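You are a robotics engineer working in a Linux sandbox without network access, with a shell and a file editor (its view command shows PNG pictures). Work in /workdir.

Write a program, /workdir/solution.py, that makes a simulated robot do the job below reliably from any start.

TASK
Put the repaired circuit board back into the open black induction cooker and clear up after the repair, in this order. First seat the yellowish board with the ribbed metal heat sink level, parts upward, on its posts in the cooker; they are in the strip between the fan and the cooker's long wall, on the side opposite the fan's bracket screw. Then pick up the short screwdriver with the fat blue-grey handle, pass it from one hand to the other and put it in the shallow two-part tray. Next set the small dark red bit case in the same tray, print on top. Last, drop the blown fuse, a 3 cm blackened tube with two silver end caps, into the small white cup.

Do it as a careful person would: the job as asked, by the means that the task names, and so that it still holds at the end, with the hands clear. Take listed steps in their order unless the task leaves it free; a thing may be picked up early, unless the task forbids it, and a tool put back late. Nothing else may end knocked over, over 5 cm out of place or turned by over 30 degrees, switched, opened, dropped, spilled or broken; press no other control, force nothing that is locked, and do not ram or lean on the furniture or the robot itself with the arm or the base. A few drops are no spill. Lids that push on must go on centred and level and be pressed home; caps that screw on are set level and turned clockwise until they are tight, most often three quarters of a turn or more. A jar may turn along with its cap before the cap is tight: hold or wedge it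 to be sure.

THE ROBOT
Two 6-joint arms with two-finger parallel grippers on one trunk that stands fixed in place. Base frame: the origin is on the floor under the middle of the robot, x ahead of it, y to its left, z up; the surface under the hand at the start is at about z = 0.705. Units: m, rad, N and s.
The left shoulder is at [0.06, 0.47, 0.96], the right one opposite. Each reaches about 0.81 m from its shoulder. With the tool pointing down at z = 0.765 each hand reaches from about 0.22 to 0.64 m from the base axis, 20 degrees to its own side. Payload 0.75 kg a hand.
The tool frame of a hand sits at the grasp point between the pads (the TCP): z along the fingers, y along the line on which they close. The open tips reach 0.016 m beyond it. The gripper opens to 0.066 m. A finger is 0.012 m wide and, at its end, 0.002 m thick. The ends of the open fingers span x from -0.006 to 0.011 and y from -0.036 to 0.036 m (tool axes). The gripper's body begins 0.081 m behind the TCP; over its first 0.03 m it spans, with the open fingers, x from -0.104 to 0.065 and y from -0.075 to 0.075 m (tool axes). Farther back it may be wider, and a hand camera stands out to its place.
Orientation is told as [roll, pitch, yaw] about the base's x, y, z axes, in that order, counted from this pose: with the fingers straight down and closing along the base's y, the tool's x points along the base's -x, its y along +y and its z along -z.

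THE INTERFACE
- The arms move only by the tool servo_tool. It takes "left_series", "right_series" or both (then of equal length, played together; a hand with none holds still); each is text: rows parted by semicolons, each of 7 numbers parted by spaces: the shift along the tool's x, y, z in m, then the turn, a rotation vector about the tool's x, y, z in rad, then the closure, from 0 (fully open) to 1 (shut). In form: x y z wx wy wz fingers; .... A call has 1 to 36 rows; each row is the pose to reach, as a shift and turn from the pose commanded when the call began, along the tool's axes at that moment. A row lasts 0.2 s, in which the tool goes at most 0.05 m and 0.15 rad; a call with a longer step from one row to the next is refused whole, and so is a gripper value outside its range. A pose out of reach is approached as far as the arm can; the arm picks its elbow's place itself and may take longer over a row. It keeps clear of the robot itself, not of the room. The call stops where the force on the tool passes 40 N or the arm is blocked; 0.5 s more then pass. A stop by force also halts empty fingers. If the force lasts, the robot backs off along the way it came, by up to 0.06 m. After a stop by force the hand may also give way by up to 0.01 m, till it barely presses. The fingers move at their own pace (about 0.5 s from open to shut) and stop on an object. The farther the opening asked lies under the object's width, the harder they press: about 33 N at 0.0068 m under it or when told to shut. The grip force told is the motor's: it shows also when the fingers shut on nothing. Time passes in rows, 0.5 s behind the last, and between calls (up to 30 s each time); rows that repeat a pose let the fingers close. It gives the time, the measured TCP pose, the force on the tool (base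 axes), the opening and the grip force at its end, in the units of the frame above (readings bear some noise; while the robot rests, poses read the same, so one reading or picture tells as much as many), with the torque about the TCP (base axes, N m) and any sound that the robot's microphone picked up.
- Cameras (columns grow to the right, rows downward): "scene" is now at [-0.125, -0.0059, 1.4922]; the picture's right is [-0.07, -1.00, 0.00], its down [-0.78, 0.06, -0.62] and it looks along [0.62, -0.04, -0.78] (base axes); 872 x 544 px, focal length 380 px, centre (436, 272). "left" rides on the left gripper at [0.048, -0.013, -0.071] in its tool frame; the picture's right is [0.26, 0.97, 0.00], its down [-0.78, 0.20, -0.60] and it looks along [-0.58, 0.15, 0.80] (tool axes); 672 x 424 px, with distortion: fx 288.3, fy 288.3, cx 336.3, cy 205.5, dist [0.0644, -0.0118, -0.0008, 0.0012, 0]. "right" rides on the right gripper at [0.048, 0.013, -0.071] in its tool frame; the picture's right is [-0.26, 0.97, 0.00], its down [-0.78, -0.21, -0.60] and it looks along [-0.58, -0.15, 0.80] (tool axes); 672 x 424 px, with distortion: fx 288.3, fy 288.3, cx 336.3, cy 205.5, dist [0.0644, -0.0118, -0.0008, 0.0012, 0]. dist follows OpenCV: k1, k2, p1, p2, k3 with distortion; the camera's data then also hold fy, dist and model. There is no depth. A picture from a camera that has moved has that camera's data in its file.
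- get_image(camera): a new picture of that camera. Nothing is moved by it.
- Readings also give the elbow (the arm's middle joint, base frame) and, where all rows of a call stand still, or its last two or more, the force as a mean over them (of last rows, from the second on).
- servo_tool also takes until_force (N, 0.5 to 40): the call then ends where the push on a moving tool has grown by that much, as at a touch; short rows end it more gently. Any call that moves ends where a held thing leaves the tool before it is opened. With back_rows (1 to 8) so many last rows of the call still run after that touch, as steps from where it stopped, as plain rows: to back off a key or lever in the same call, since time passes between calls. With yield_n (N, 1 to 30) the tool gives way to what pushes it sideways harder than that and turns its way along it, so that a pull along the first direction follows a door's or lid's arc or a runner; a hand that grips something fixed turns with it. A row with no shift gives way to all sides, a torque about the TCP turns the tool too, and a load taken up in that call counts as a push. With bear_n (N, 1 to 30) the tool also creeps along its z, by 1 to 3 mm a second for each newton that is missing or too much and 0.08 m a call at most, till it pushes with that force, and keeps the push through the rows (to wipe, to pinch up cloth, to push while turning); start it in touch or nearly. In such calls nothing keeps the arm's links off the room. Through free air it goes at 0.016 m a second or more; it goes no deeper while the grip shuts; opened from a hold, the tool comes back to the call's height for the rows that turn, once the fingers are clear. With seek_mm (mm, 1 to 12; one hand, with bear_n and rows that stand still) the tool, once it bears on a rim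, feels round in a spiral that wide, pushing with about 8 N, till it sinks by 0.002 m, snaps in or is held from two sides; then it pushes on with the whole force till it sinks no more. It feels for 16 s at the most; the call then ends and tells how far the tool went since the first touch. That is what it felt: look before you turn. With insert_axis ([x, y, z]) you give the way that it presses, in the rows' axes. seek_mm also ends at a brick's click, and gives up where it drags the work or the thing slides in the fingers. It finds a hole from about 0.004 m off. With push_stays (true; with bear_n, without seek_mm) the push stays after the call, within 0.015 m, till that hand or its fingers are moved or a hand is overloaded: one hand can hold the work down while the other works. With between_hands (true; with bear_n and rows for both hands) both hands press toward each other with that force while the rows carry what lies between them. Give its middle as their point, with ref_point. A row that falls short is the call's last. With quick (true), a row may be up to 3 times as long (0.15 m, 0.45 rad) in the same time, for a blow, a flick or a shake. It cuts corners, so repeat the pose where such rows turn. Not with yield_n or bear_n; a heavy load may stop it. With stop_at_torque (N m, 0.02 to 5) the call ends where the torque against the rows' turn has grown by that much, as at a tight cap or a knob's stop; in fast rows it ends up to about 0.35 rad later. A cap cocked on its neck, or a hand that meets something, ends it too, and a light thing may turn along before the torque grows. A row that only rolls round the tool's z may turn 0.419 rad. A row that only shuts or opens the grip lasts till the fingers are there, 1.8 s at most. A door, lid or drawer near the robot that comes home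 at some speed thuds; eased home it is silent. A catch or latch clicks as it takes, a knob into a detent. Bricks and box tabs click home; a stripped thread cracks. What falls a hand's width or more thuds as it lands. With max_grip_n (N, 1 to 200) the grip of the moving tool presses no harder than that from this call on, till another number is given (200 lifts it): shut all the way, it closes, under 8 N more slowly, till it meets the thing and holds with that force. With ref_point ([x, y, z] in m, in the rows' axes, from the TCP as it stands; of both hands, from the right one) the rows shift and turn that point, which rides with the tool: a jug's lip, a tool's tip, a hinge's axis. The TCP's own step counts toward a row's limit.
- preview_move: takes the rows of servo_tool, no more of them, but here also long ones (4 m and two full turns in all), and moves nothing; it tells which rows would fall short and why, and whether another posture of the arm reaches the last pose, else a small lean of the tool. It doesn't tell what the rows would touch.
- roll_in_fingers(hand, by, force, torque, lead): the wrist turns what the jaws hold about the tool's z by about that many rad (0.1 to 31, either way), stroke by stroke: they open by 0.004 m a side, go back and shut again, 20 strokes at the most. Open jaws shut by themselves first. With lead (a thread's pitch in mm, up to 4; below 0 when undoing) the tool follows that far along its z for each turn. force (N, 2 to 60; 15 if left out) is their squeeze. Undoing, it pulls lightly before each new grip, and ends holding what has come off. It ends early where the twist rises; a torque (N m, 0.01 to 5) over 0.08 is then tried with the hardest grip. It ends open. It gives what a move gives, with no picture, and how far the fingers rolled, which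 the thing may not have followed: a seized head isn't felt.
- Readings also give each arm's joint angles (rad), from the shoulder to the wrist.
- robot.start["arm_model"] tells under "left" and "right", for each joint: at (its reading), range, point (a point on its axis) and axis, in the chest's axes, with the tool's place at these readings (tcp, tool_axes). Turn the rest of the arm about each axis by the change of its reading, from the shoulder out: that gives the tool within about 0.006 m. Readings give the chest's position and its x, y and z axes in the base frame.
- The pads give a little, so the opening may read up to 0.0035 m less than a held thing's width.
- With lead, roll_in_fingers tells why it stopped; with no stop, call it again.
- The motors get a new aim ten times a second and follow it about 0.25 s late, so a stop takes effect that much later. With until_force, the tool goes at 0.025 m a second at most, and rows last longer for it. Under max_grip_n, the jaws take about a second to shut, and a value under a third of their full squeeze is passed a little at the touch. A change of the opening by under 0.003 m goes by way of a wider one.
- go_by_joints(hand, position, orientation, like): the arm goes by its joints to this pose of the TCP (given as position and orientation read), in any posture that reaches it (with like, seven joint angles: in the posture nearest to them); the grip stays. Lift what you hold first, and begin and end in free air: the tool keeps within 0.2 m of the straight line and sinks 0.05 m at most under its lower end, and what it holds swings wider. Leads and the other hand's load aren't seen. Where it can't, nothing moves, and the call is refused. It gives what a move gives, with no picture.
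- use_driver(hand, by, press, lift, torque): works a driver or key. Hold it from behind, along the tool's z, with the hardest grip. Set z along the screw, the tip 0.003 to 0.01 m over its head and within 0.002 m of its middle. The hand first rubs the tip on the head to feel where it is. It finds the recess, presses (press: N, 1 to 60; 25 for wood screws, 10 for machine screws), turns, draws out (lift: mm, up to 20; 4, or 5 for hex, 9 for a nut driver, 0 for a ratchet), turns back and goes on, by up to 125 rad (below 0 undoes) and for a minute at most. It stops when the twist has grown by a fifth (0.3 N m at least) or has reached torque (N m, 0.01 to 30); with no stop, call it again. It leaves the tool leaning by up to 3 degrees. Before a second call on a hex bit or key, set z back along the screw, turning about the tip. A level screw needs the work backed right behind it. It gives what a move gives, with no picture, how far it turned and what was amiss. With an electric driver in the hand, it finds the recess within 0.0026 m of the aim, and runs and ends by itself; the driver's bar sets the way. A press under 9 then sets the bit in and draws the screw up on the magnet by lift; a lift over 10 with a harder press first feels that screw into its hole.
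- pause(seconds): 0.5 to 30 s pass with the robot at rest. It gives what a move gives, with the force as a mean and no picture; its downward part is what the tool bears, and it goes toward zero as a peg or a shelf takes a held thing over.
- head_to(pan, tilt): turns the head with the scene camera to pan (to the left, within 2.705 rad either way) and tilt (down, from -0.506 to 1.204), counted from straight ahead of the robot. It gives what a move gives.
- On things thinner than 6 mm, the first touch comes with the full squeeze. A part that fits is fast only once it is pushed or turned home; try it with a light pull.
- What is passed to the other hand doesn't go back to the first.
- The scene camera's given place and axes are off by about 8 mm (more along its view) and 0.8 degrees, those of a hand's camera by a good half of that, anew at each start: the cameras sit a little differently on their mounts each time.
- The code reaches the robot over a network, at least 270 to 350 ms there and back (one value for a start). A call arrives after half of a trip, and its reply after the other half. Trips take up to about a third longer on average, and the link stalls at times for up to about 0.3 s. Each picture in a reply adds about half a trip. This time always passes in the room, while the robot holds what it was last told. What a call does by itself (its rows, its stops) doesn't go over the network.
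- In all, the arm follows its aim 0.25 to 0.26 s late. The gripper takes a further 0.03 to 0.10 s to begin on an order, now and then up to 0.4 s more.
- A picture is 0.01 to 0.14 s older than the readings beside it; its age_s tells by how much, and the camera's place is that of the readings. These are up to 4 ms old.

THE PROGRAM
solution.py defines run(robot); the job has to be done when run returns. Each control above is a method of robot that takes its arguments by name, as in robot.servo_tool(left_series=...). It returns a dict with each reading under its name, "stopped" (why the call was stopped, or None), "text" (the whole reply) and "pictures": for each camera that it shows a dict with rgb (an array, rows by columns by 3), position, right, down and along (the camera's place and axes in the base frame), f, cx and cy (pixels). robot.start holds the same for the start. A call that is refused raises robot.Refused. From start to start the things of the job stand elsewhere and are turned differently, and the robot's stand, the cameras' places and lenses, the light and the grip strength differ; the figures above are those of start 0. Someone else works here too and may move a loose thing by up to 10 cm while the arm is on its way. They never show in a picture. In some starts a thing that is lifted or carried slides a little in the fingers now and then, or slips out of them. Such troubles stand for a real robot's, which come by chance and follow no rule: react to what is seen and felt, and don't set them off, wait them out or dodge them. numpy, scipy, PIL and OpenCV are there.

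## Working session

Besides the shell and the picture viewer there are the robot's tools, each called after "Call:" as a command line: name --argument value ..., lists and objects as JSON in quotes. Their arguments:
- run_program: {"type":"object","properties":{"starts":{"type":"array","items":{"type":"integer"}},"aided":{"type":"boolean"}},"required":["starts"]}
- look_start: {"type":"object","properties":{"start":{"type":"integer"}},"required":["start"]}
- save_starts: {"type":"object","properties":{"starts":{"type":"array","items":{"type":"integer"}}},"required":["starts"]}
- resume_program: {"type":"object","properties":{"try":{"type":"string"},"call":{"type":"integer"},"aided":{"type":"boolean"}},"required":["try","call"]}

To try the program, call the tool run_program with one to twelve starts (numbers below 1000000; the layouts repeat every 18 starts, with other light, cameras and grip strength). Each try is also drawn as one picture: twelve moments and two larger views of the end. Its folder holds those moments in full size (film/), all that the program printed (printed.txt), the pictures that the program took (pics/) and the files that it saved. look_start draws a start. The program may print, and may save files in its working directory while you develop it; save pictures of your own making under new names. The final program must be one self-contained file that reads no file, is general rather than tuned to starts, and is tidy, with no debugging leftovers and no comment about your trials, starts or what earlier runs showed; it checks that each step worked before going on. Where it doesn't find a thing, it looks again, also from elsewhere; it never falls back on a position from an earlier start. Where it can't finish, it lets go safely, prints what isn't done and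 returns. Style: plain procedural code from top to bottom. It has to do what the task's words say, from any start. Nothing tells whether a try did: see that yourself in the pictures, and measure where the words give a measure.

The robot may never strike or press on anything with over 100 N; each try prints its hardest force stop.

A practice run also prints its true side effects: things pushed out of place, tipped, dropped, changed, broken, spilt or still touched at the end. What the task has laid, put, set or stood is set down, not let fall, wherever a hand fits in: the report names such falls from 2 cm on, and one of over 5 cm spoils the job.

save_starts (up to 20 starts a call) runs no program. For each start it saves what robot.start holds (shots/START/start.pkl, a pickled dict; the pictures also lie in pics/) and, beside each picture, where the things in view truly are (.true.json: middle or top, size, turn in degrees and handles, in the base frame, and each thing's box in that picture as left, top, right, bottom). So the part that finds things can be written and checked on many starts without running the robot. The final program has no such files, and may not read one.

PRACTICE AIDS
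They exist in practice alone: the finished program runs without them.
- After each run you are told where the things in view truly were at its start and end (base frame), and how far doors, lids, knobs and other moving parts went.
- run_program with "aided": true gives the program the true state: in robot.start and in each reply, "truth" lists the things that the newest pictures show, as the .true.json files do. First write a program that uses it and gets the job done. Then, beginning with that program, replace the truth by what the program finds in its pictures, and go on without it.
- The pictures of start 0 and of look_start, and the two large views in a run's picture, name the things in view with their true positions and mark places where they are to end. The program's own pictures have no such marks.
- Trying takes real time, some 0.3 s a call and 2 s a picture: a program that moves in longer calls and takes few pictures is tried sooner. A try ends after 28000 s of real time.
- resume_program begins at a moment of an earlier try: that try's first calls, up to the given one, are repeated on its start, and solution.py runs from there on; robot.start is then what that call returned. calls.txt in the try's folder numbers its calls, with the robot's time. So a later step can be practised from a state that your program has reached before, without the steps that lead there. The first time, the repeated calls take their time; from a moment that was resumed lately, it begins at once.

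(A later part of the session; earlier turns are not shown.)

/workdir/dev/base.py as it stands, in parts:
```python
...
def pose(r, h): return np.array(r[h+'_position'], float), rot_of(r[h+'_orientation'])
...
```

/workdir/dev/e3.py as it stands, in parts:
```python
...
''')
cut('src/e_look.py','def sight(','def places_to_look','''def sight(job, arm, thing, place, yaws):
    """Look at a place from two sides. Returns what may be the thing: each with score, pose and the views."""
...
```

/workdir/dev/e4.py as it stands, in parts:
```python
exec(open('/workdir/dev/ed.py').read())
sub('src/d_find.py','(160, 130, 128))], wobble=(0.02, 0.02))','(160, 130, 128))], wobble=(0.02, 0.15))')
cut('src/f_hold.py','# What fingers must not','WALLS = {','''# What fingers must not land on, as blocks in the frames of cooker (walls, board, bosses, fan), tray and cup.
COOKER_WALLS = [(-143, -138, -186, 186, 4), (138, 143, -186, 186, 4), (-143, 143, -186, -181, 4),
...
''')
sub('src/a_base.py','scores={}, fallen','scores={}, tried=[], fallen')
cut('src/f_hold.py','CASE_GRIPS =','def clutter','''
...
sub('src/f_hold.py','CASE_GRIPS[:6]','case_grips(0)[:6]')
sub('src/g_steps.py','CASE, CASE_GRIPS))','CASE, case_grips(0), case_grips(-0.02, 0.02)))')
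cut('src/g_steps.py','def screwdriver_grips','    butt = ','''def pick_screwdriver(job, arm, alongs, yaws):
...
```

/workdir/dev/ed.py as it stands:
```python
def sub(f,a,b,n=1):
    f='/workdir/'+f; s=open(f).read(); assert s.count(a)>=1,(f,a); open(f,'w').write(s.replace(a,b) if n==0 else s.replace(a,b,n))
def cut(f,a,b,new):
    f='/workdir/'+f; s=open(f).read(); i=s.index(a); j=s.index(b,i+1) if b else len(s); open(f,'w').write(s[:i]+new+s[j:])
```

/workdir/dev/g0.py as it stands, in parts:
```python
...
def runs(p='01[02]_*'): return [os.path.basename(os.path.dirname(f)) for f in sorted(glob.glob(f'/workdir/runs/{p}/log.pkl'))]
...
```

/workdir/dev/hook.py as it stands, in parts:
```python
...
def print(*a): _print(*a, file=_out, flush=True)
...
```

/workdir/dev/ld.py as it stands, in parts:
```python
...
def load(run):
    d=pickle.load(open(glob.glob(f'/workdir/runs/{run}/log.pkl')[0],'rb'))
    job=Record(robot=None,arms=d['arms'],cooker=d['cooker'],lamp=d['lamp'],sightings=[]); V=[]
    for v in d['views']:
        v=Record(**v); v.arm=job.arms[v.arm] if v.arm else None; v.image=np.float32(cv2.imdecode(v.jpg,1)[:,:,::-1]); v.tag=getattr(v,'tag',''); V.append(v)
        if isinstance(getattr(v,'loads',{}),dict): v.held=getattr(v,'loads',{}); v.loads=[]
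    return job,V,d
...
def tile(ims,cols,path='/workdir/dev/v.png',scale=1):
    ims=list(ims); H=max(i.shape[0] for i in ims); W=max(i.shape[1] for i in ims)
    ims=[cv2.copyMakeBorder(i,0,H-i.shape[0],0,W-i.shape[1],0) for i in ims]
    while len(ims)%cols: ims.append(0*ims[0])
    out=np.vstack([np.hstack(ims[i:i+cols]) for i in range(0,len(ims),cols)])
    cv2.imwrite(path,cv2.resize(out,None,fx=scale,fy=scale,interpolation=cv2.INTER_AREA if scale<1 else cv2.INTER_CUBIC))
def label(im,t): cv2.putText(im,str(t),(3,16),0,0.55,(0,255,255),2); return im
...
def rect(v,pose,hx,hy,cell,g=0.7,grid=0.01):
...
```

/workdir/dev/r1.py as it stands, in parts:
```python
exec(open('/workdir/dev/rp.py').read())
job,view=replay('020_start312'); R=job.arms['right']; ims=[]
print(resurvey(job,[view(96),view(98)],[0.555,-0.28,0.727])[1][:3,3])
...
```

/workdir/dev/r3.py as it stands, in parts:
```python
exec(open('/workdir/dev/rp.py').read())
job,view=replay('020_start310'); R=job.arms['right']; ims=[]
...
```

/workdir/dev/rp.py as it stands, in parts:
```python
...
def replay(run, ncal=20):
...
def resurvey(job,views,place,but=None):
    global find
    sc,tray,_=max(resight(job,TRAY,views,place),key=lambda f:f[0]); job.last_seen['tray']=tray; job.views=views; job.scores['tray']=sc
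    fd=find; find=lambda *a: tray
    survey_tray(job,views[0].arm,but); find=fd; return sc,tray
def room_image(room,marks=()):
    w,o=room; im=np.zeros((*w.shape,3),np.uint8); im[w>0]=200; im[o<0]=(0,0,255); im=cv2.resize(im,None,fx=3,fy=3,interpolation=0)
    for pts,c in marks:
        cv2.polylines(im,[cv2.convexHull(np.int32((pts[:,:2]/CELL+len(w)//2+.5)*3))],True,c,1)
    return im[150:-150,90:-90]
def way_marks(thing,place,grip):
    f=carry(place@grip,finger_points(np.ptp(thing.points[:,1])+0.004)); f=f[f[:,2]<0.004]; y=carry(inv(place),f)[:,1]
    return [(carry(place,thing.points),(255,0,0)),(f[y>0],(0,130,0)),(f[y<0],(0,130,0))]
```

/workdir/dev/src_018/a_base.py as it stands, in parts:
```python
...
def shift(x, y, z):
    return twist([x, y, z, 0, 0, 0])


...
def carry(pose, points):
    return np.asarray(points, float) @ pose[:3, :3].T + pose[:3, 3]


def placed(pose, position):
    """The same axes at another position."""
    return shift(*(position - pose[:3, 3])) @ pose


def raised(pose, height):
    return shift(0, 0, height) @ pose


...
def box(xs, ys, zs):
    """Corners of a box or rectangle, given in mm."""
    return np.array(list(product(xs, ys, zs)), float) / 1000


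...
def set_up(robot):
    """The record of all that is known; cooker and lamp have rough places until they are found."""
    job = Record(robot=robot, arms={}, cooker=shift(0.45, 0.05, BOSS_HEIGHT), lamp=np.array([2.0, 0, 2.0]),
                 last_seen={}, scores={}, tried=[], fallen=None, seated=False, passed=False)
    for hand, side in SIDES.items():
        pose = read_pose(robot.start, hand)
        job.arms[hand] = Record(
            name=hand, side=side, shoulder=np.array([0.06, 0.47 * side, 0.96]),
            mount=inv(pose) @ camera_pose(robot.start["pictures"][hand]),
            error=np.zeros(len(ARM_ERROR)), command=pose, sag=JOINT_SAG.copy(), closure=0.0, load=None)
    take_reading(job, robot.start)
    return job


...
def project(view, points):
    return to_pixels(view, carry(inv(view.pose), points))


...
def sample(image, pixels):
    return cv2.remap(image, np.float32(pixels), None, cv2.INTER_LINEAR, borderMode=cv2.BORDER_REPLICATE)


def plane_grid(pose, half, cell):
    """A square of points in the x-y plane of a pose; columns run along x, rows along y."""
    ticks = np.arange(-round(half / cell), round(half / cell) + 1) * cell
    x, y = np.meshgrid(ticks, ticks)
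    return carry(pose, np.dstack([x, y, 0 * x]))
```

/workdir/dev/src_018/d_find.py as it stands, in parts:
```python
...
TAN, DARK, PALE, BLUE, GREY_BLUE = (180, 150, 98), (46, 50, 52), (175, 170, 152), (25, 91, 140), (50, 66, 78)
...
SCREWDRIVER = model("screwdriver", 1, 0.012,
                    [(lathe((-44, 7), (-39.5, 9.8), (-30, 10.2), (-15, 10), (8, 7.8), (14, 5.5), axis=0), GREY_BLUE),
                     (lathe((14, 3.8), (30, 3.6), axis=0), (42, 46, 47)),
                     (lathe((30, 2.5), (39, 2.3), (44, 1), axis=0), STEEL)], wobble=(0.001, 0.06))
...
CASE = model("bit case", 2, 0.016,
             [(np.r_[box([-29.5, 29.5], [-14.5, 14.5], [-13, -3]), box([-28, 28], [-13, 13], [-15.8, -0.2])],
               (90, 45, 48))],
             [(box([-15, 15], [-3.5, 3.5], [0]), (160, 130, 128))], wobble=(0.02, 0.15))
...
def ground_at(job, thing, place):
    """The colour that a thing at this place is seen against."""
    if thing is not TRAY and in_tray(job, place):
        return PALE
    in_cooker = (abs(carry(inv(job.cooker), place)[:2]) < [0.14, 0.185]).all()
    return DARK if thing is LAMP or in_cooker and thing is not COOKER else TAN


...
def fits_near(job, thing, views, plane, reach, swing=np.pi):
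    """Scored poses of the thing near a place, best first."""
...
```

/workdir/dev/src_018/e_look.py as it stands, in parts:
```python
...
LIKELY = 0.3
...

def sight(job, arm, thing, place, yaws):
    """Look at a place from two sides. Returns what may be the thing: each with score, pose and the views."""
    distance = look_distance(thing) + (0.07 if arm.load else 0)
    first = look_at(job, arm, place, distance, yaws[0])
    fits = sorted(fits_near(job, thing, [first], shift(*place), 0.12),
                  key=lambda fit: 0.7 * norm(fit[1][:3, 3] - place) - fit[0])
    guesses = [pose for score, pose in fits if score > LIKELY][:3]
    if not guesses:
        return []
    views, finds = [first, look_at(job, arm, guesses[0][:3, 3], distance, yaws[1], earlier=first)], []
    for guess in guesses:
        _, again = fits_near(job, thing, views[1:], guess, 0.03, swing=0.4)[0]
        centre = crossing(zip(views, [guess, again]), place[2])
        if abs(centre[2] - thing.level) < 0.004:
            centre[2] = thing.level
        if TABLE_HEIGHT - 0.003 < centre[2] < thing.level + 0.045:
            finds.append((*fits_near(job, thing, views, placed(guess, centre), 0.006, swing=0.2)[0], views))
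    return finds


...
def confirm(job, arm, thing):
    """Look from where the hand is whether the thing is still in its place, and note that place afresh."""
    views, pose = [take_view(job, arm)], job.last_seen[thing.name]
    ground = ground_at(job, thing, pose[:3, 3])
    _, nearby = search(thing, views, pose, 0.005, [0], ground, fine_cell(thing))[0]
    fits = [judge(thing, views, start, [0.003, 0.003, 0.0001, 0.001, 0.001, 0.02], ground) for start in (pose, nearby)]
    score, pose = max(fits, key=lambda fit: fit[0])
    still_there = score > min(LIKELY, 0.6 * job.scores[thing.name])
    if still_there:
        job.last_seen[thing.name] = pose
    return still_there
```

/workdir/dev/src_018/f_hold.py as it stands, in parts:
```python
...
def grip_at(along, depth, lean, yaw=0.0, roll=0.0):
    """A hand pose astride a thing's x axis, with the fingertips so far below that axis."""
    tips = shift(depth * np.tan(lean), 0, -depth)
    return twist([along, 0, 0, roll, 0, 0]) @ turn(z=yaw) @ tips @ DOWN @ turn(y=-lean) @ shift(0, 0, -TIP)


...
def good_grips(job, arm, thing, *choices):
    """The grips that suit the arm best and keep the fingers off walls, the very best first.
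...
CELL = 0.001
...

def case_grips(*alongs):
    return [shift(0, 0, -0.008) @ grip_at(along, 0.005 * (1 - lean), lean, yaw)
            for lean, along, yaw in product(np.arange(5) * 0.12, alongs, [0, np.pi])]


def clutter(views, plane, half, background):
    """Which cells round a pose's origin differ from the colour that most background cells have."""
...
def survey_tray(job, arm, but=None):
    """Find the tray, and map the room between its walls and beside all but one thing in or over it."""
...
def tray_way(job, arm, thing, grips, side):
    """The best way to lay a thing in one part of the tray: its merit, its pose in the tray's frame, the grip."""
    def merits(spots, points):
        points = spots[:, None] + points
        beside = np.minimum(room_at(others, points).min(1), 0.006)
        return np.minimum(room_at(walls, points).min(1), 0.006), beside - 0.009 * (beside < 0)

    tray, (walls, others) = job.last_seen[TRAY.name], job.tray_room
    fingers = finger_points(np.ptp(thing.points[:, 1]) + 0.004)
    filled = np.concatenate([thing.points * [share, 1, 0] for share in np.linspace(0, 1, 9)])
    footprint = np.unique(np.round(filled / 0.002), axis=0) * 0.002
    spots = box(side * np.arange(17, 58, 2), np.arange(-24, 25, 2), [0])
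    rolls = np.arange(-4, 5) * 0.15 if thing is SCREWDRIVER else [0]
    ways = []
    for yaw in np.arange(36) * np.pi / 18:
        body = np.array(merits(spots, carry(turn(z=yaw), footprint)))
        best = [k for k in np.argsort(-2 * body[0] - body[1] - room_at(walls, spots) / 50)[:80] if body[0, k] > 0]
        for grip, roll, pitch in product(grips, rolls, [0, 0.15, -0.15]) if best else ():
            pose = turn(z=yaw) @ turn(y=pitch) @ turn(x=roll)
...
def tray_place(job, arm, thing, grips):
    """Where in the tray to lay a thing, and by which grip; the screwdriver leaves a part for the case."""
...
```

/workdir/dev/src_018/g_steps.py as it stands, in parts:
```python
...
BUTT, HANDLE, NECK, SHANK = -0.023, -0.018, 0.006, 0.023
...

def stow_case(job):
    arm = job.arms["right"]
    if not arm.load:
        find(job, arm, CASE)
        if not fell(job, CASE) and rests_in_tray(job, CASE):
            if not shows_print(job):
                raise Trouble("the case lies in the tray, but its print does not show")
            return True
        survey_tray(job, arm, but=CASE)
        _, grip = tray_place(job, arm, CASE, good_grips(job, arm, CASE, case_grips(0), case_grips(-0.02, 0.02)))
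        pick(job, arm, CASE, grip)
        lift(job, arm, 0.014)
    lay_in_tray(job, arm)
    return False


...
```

View /workdir/dev/v1.png

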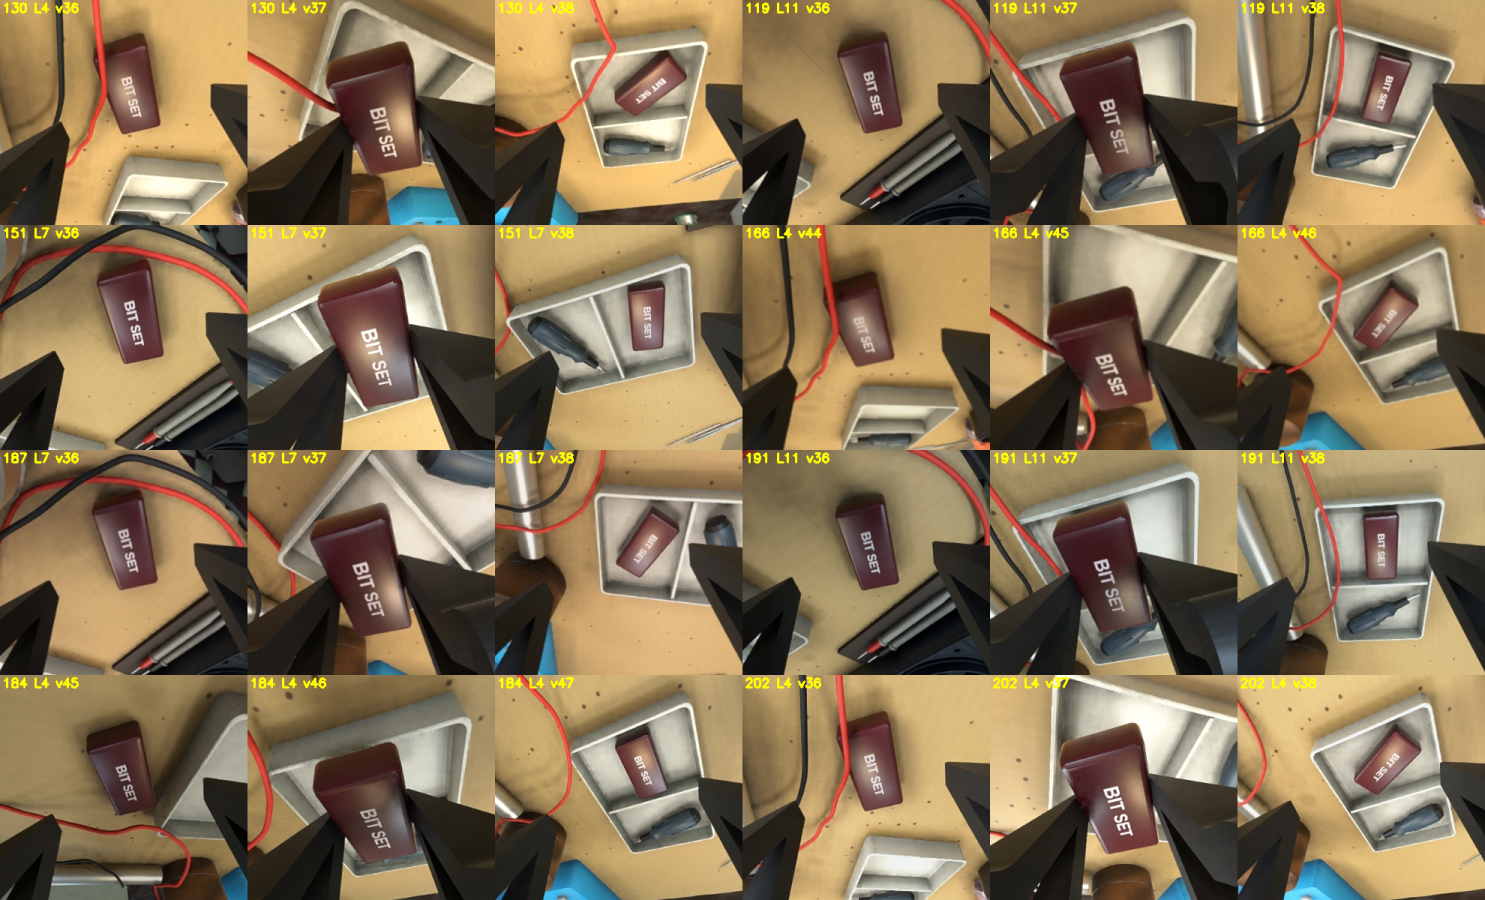

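View /workdir/dev/v.png

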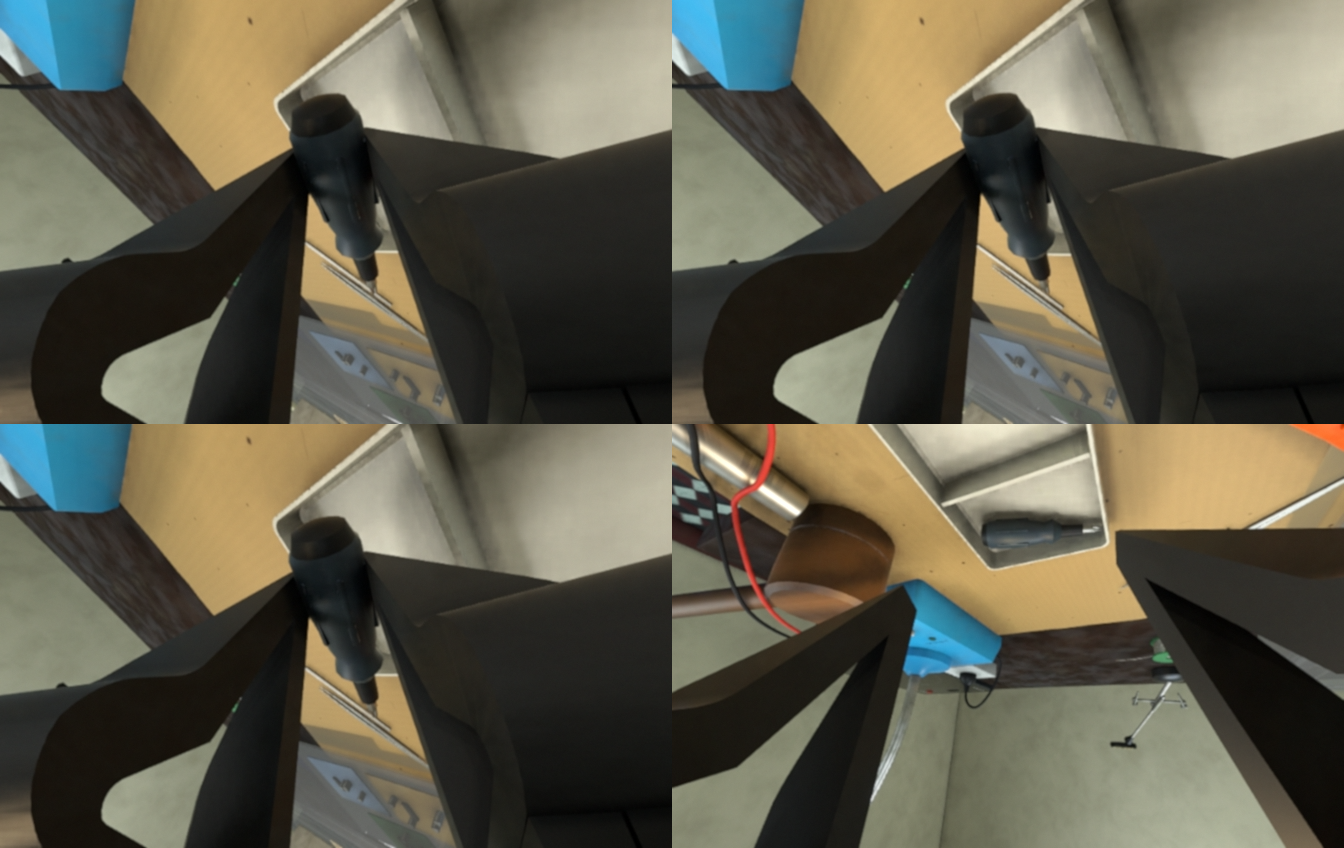

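```bash
cd /workdir; cat > dev/r2.py <<'E'
exec(open('/workdir/dev/g0.py').read())
ims=[]
for r in ['013_start130','015_start166','018_start202']:
    job,V,d=load(r)
    held=[v for v in V if any(n=='bit case' for n,_ in v.held.values())]; k=held[0].n
    f=[n for n in d['notes'] if n[0]=='fit' and n[1]=='bit case' and len(n[2])==2 and n[2][1]<k][-1]
    P=max(f[5],key=lambda a:a[0])[1]
    print(r,f[2],'grip',inv(held[0].held['right'][1])[:3,3]*1e3,inv(held[0].held['right'][1])[:3,2],'open',held[0].state['right'][1])
    for n in f[2]+[k-1]: ims.append(label(rect(V[n],raised(P,0.004),0.05,0.04,0.00022,1),'%s v%d'%(r[-3:],n)))
tile(ims,3)
E
timeout 550 python dev/r2.py
```

```text
013_start130 [32, 33] grip [-1.69  0.    3.75] [ 0.24  0.   -0.97] open 0.0289
015_start166 [40, 41] grip [-3.31  0.    4.59] [ 0.35  0.   -0.94] open 0.0287
018_start202 [32, 33] grip [-3.92  0.    4.63] [ 0.24  0.   -0.97] open 0.0289
```

View /workdir/dev/v.png

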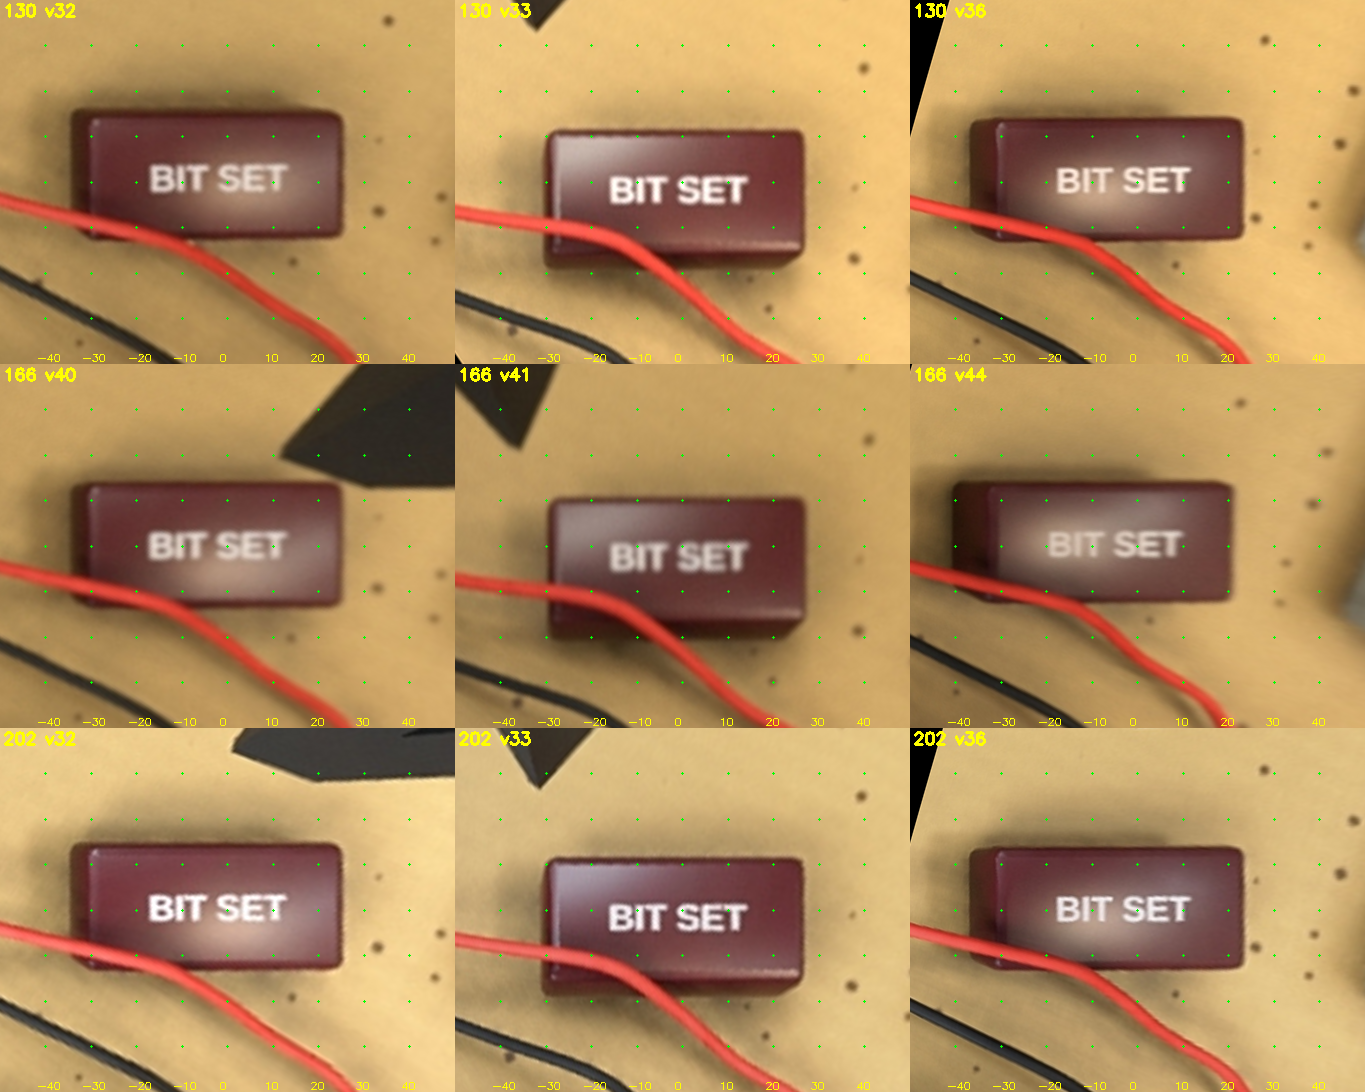

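```bash
cd /workdir; cat > dev/e5.py <<'E'
exec(open('/workdir/dev/ed.py').read())
sub('src/f_hold.py','''    filled = np.concatenate([thing.points * [share, 1, 0] for share in np.linspace(0, 1, 9)])
''','''    filled = np.concatenate([thing.points * [x / 8, y / 5, 0] for x, y in np.ndindex(9, 6)])
''')
sub('src/a_base.py','''last_seen={}, scores={}, tried=[], fallen=None''','''last_seen={}, scores={}, doubts=[], tried=[], fallen=None''')
sub('src/e_look.py','''    still_there = score > min(LIKELY, 0.6 * job.scores[thing.name])
    if still_there:
        job.last_seen[thing.name] = pose
    return still_there
''','''    if score < min(LIKELY, 0.6 * job.scores[thing.name]) * 0.88**job.doubts.count(thing.name):
        job.doubts.append(thing.name)
        return False
    job.last_seen[thing.name] = pose
    return True
''')
sub('src/e_look.py','''    """Look from where the hand is whether the thing is still in its place, and note that place afresh."""
''','''    """Look from where the hand is whether the thing is still in its place, and note that place afresh.

    The fingers may hide much of it, so a weaker match will do each time it has been sought anew.
    """
''')
sub('src/e_look.py','''def sight(job, arm''','''def as_left(job, thing, pose):
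    """Whether a pose is where the thing was left in the tray, whose shaded walls may weaken its match."""
    return (thing.name in job.last_seen and ground_at(job, thing, pose[:3, 3]) == PALE
            and norm((pose - job.last_seen[thing.name])[:3, 3]) < 0.015)


def sight(job, arm''')
sub('src/e_look.py','''            finds.append((*fits_near(job, thing, views, placed(guess, centre), 0.006, swing=0.2)[0], views))
''','''            score, pose = fits_near(job, thing, views, placed(guess, centre), 0.006, swing=0.2)[0]
            finds.append((score + 0.1 * as_left(job, thing, pose), pose, views))
''')
sub('src/g_steps.py','''def stow_case(job):
''','''def case_holds(job):
    """Places along the case to take it by, first those where no lead or the like lies under the fingertips."""
    x, y, _ = np.moveaxis(plane_grid(np.eye(4), 0.04, CELL), 2, 0)
    beside = (0.02 < abs(y)) & (abs(y) < 0.026)
    taken = clutter(job.views, job.last_seen[CASE.name], 0.04, beside) & beside
    return sorted([0, -0.018, 0.018], key=lambda along: taken[abs(x - along) < 0.0085].sum() + 20 * (along != 0))


def stow_case(job):
''')
sub('src/g_steps.py','''        survey_tray(job, arm, but=CASE)
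        _, grip = tray_place(job, arm, CASE, good_grips(job, arm, CASE, case_grips(0), case_grips(-0.02, 0.02)))
''','''        choices = [case_grips(along) for along in case_holds(job)]
        survey_tray(job, arm, but=CASE)
        _, grip = tray_place(job, arm, CASE, good_grips(job, arm, CASE, *choices))
''')
sub('src/f_hold.py','''def case_grips(*alongs):
    return [shift(0, 0, -0.008) @ grip_at(along, 0.005 * (1 - lean), lean, yaw)
            for lean, along, yaw in product(np.arange(5) * 0.12, alongs, [0, np.pi])]
''','''def case_grips(along):
    return [shift(0, 0, -0.008) @ grip_at(along, 0.005 * (1 - lean), lean, yaw)
            for lean, yaw in product(np.arange(5) * 0.12, [0, np.pi])]
''')
E
python dev/e5.py; cat > dev/r2.py <<'E'
exec(open('/workdir/dev/g0.py').read())
for r in runs('01[3-8]_*'):
    job,V,d=load(r); s=int(r.split('start')[1])
    held=[v for v in V if any(n=='bit case' for n,_ in v.held.values())]
    if not held: continue
    k=held[0].n
    F=[n for n in d['notes'] if n[0]=='fit' and n[1]=='bit case' and len(n[2])==2 and n[2][1]<k]
    f=max([n for n in F if n[2]==F[-1][2]],key=lambda n:n[5][0][0])
    job.last_seen={'bit case':f[5][0][1]}; job.views=[V[n] for n in f[2]]
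    x, y, _ = np.moveaxis(plane_grid(np.eye(4), 0.04, CELL), 2, 0)
    beside = (0.02 < abs(y)) & (abs(y) < 0.026)
    taken = clutter(job.views, job.last_seen[CASE.name], 0.04, beside) & beside
    print('%d/L%d'%(s,s%18),[int(taken[abs(x - a) < 0.0085].sum()) for a in (-0.018,0,0.018)],case_holds(job)[0],end=' | ')
E
timeout 550 python dev/r2.py
```

```text
130/L4 [0, 41, 1] -0.018 | 134/L8 [0, 0, 0] 0 | 144/L0 [0, 0, 0] 0 | 150/L6 [0, 0, 0] 0 | 119/L11 [0, 0, 0] 0 | 145/L1 [0, 0, 65] 0 | 146/L2 [85, 85, 85] 0 | 147/L3 [0, 0, 1] 0 | 149/L5 [15, 0, 0] 0 | 151/L7 [2, 0, 0] 0 | 154/L10 [0, 0, 0] 0 | 161/L17 [0, 0, 0] 0 | 162/L0 [0, 0, 0] 0 | 163/L1 [0, 0, 60] 0 | 164/L2 [85, 85, 85] 0 | 166/L4 [0, 40, 0] -0.018 | 168/L6 [0, 0, 0] 0 | 170/L8 [0, 0, 0] 0 | 171/L9 [85, 85, 72] 0 | 175/L13 [0, 0, 0] 0 | 180/L0 [0, 0, 0] 0 | 183/L3 [0, 0, 1] 0 | 185/L5 [20, 0, 0] 0 | 187/L7 [1, 0, 0] 0 | 190/L10 [0, 0, 0] 0 | 191/L11 [0, 0, 0] 0 | 195/L15 [85, 39, 0] 0.018 | 197/L17 [0, 0, 0] 0 | 181/L1 [85, 85, 85] 0 | 182/L2 [85, 85, 85] 0 | 184/L4 [0, 0, 107] 0 | 186/L6 [0, 0, 3] 0 | 188/L8 [0, 0, 0] 0 | 189/L9 [85, 85, 71] 0 | 192/L12 [0, 0, 0] 0 | 200/L2 [85, 85, 85] 0 | 202/L4 [0, 37, 0] -0.018 | 204/L6 [0, 0, 0] 0 | 206/L8 [0, 0, 0] 0 | 208/L10 [0, 0, 0] 0 | 210/L12 [0, 0, 0] 0 | 212/L14 [0, 0, 0] 0 | 216/L0 [0, 0, 0] 0 | 
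```

```bash
cd /workdir; cat > dev/r2.py <<'E'
exec(open('/workdir/dev/g0.py').read())
ims=[]
for r in ['016_start195','018_start200','015_start171','015_start163','016_start185','018_start202']:
    job,V,d=load(r); s=int(r.split('start')[1])
    held=[v for v in V if any(n=='bit case' for n,_ in v.held.values())]
    k=held[0].n
    F=[n for n in d['notes'] if n[0]=='fit' and n[1]=='bit case' and len(n[2])==2 and n[2][1]<k]
    f=max([n for n in F if n[2]==F[-1][2]],key=lambda n:n[5][0][0]); P=f[5][0][1]
    for n in f[2]: ims.append(label(rect(V[n],P,0.05,0.04,0.0003,1),'%s v%d'%(r[-3:],n)))
tile(ims,4)
E
timeout 550 python dev/r2.py
```

```text
(no output)
```

View /workdir/dev/v.png

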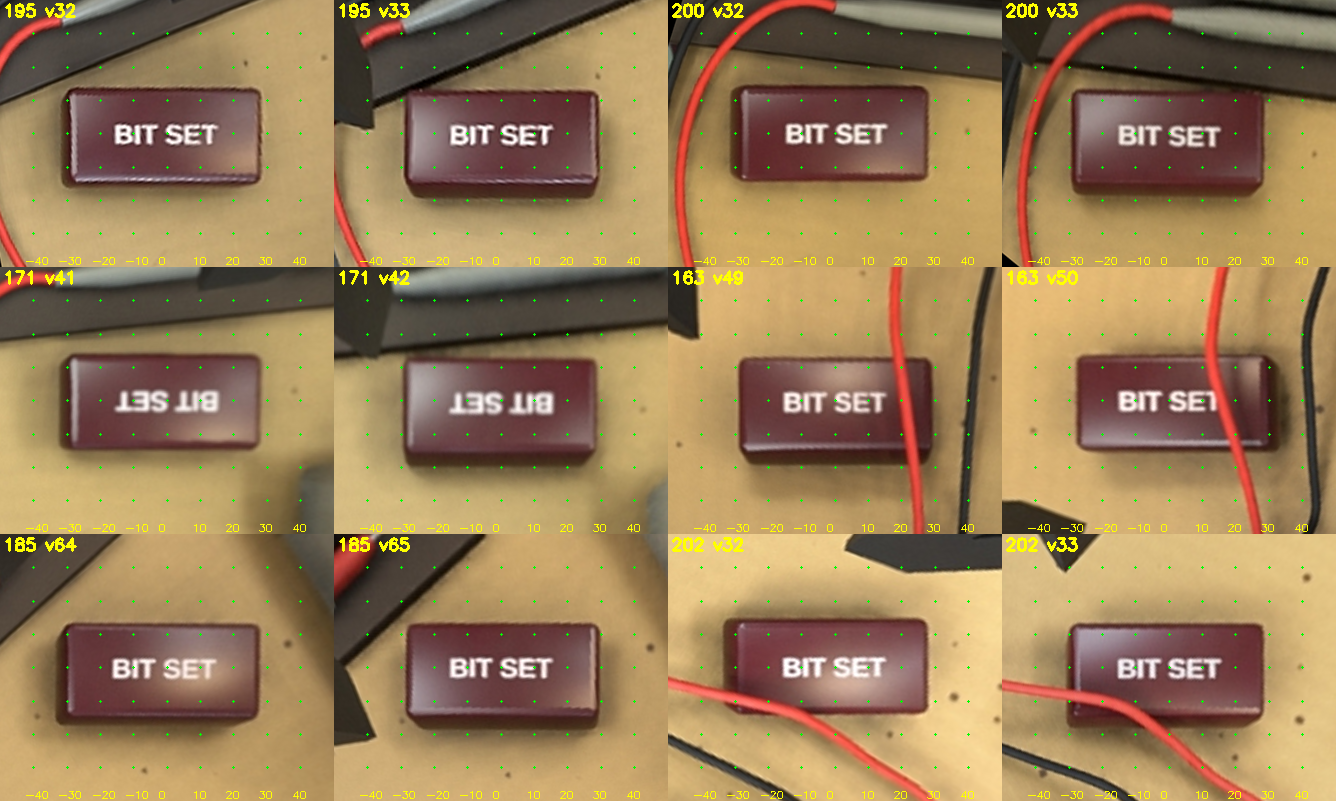

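```bash
cd /workdir; cat > dev/e6.py <<'E'
exec(open('/workdir/dev/ed.py').read())
cut('src/g_steps.py','def case_holds(job):','def stow_case(job):','''def case_holds(job):
    """Places along the case to take it by, first those where the fingers would not catch the bright red lead."""
    def lead_at(along):
        points = carry(job.last_seen[CASE.name] @ shift(along, 0, 0), box(range(-10, 11), range(-25, 26), [0]))
        colours = np.concatenate([sample(view.image, project(view, points)[None])[0] for view in job.views])
        return (colours[:, 0] - colours[:, 1] > 105).sum()

    return sorted([0, -0.018, 0.018], key=lambda along: lead_at(along) + 50 * (along != 0))


''')
E
python dev/e6.py; cat > dev/r2.py <<'E'
exec(open('/workdir/dev/g0.py').read())
for r in runs('01[3-8]_*'):
    job,V,d=load(r); s=int(r.split('start')[1])
    held=[v for v in V if any(n=='bit case' for n,_ in v.held.values())]
    if not held: continue
    k=held[0].n
    F=[n for n in d['notes'] if n[0]=='fit' and n[1]=='bit case' and len(n[2])==2 and n[2][1]<k]
    f=max([n for n in F if n[2]==F[-1][2]],key=lambda n:n[5][0][0])
    job.last_seen={'bit case':f[5][0][1]}; job.views=[V[n] for n in f[2]]; o=[]; mx=[]
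    for along in (-0.018,0,0.018):
        points = carry(job.last_seen[CASE.name] @ shift(along, 0, 0), box(range(-10, 11), range(-25, 26), [0]))
        c = np.concatenate([sample(view.image, project(view, points)[None])[0] for view in job.views]); o.append(int((c[:,0]-c[:,1]>105).sum())); mx.append(np.percentile(c[:,0]-c[:,1],99))
    print('%d/L%d'%(s,s%18),o if any(o) else '', '%.0f'%max(mx),case_holds(job)[0] or '',end=' | ')
E
timeout 550 python dev/r2.py; echo
cat > dev/r4.py <<'E'
exec(open('/workdir/dev/rp.py').read())
G=[grip_at(BUTT, 0.009, 0.15 * k) for k in range(4)]; ims=[]
def show(job,tag):
    R=job.arms['right']; o=[]
    for side in (1,-1):
        m,p,g=tray_way(job,R,SCREWDRIVER,G,side); m2,p2,g2=tray_way(job,R,CASE,case_grips(0)[:6],-side); o.append((m+1.5*m2,m,m2,p,g,p2,g2))
    o.sort(key=lambda a:-a[0]); print(tag,*['%.1f (%.1f %.1f)'%tuple(np.array(a[:3])*1e3) for a in o]); _,_,_,p,g,p2,g2=o[0]
    ims.append(label(room_image(job.tray_room,way_marks(SCREWDRIVER,p,g)+way_marks(CASE,p2,g2)),tag))
job,view=replay('020_start312'); resurvey(job,[view(96),view(98)],[0.555,-0.28,0.727]); show(job,'312')
for r in runs('01[3-68]_*'):
    job,V,d=load(r); s=int(r.split('start')[1]); n=[n for n in d['notes'] if n[0]=='place']
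    if not n or (n[0][2][1]<0).sum()<60: continue
    job.tray_room=n[0][2]; job.last_seen=d['last']; job.seated=True; t=time.time(); show(job,'%d L%d'%(s,s%18))
print(time.time()-t)
tile(ims,5,scale=0.6)
E
timeout 550 python dev/r4.py
```

```text
130/L4 [141, 118, 3] 163 0.018 | 134/L8  52  | 144/L0  51  | 150/L6  40  | 119/L11  48  | 145/L1 [0, 0, 365] 172  | 146/L2 [1, 0, 0] 40  | 147/L3  49  | 149/L5  51  | 151/L7 [9, 0, 0] 57  | 154/L10  58  | 161/L17  62  | 162/L0  44  | 163/L1 [0, 0, 330] 164  | 164/L2  46  | 166/L4 [140, 111, 0] 149 0.018 | 168/L6  39  | 170/L8  55  | 171/L9  51  | 175/L13  42  | 180/L0  52  | 183/L3  49  | 185/L5  50  | 187/L7 [6, 0, 0] 53  | 190/L10  53  | 191/L11  43  | 195/L15  48  | 197/L17  65  | 181/L1  54  | 182/L2 [5, 0, 0] 47  | 184/L4 [0, 0, 137] 146  | 186/L6  51  | 188/L8  45  | 189/L9  41  | 192/L12  55  | 200/L2  56  | 202/L4 [144, 118, 1] 149 0.018 | 204/L6  49  | 206/L8  53  | 208/L10  44  | 210/L12  60  | 212/L14  49  | 216/L0  44  | 
312 35.6 (4.9 20.5) 25.7 (20.4 3.5)Traceback (most recent call last):
  File "/workdir/dev/r4.py", line 10, in <module>
    for r in runs('01[3-68]_*'):
             ^^^^
NameError: name 'runs' is not defined. Did you mean: 'run'?
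```

View /workdir/dev/v.png

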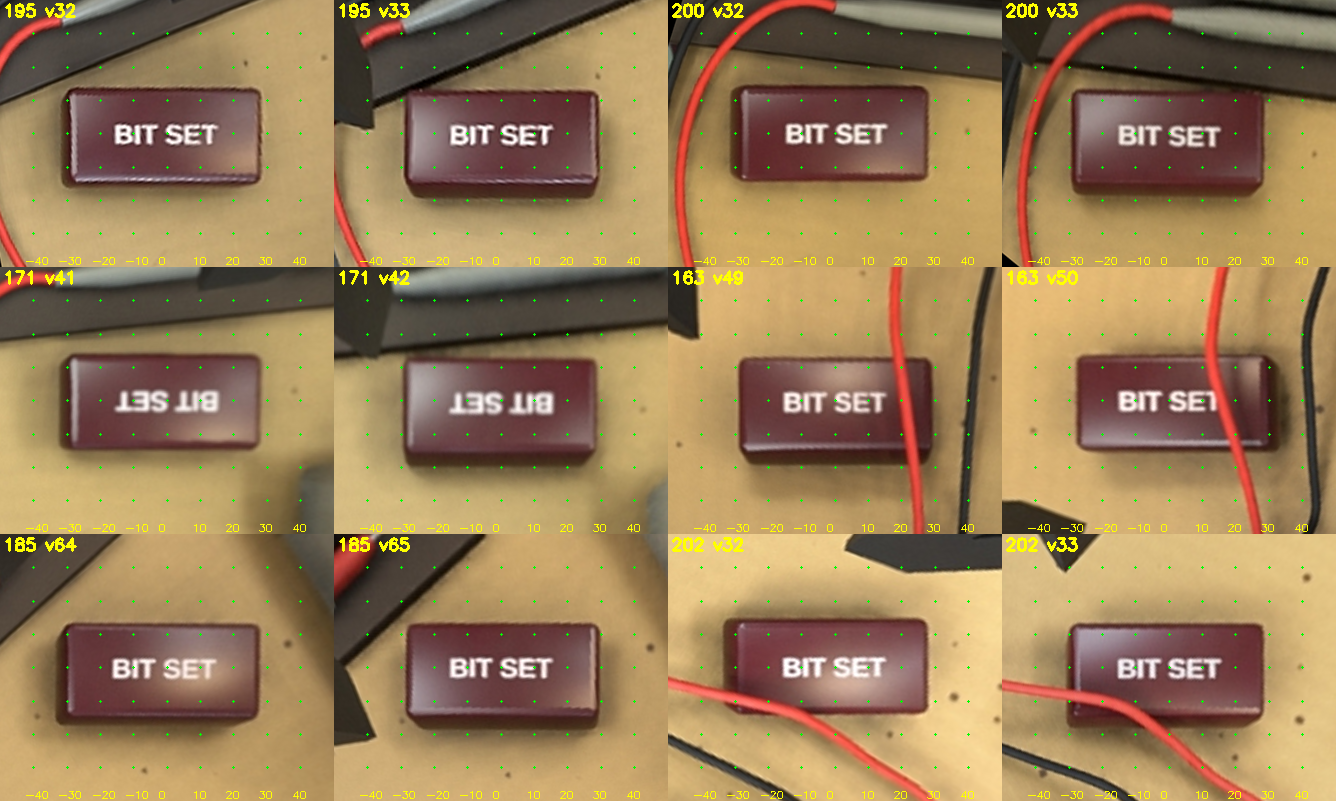

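```bash
cd /workdir; sed -i '1s#ld.py#g0.py#;2s#ld.py#g0.py#' dev/rp.py; timeout 570 python dev/r4.py
```

```text
312 35.6 (4.9 20.5) 25.7 (20.4 3.5)
130 L4 14.2 (9.8 2.9) -1483.8 (16.2 -1000.0)
134 L8 47.8 (17.8 20.0) 47.0 (17.0 20.0)
144 L0 37.5 (7.3 20.2) 24.9 (20.3 3.0)
150 L6 31.9 (2.2 19.8) 21.8 (17.8 2.7)
119 L11 48.2 (17.4 20.5) 35.1 (14.3 13.9)
145 L1 49.2 (19.2 20.0) 48.7 (20.1 19.1)
146 L2 50.2 (19.2 20.7) 46.1 (16.3 19.9)
147 L3 50.8 (19.8 20.7) 47.7 (18.7 19.3)
149 L5 48.8 (20.1 19.2) 48.7 (19.2 19.6)
154 L10 41.8 (10.8 20.7) 26.3 (20.7 3.7)
162 L0 35.2 (5.2 20.0) 24.7 (20.2 3.0)
163 L1 47.5 (18.4 19.4) 39.9 (18.9 14.0)
164 L2 48.9 (18.1 20.5) 37.0 (15.4 14.4)
166 L4 41.9 (13.2 19.2) -1481.6 (18.4 -1000.0)
168 L6 40.4 (9.6 20.5) 26.0 (20.7 3.5)
171 L9 50.9 (19.9 20.7) 39.4 (9.4 20.0)
175 L13 49.1 (18.4 20.5) 45.7 (18.1 18.4)
180 L0 33.6 (3.6 20.0) 24.9 (20.4 3.0)
183 L3 48.2 (18.2 20.0) 38.2 (18.3 13.3)
187 L7 48.8 (20.0 19.2) 47.6 (17.6 20.0)
190 L10 38.0 (7.2 20.5) 25.4 (20.4 3.3)
191 L11 48.6 (17.8 20.5) 42.0 (14.3 18.5)
195 L15 49.0 (18.0 20.7) 49.0 (20.7 18.9)
200 L2 46.9 (16.1 20.5) 35.6 (15.3 13.6)
202 L4 41.0 (13.0 18.7) -1482.0 (18.0 -1000.0)
204 L6 40.3 (9.2 20.7) 26.0 (20.7 3.5)
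206 L8 49.8 (19.8 20.0) 49.8 (20.3 19.7)
208 L10 33.8 (3.4 20.3) 25.1 (20.4 3.1)
210 L12 48.4 (17.8 20.4) 48.0 (20.3 18.5)
212 L14 49.8 (20.0 19.8) 46.0 (15.9 20.0)
216 L0 34.4 (4.4 20.0) 23.3 (20.0 2.2)
9.981164693832397
```

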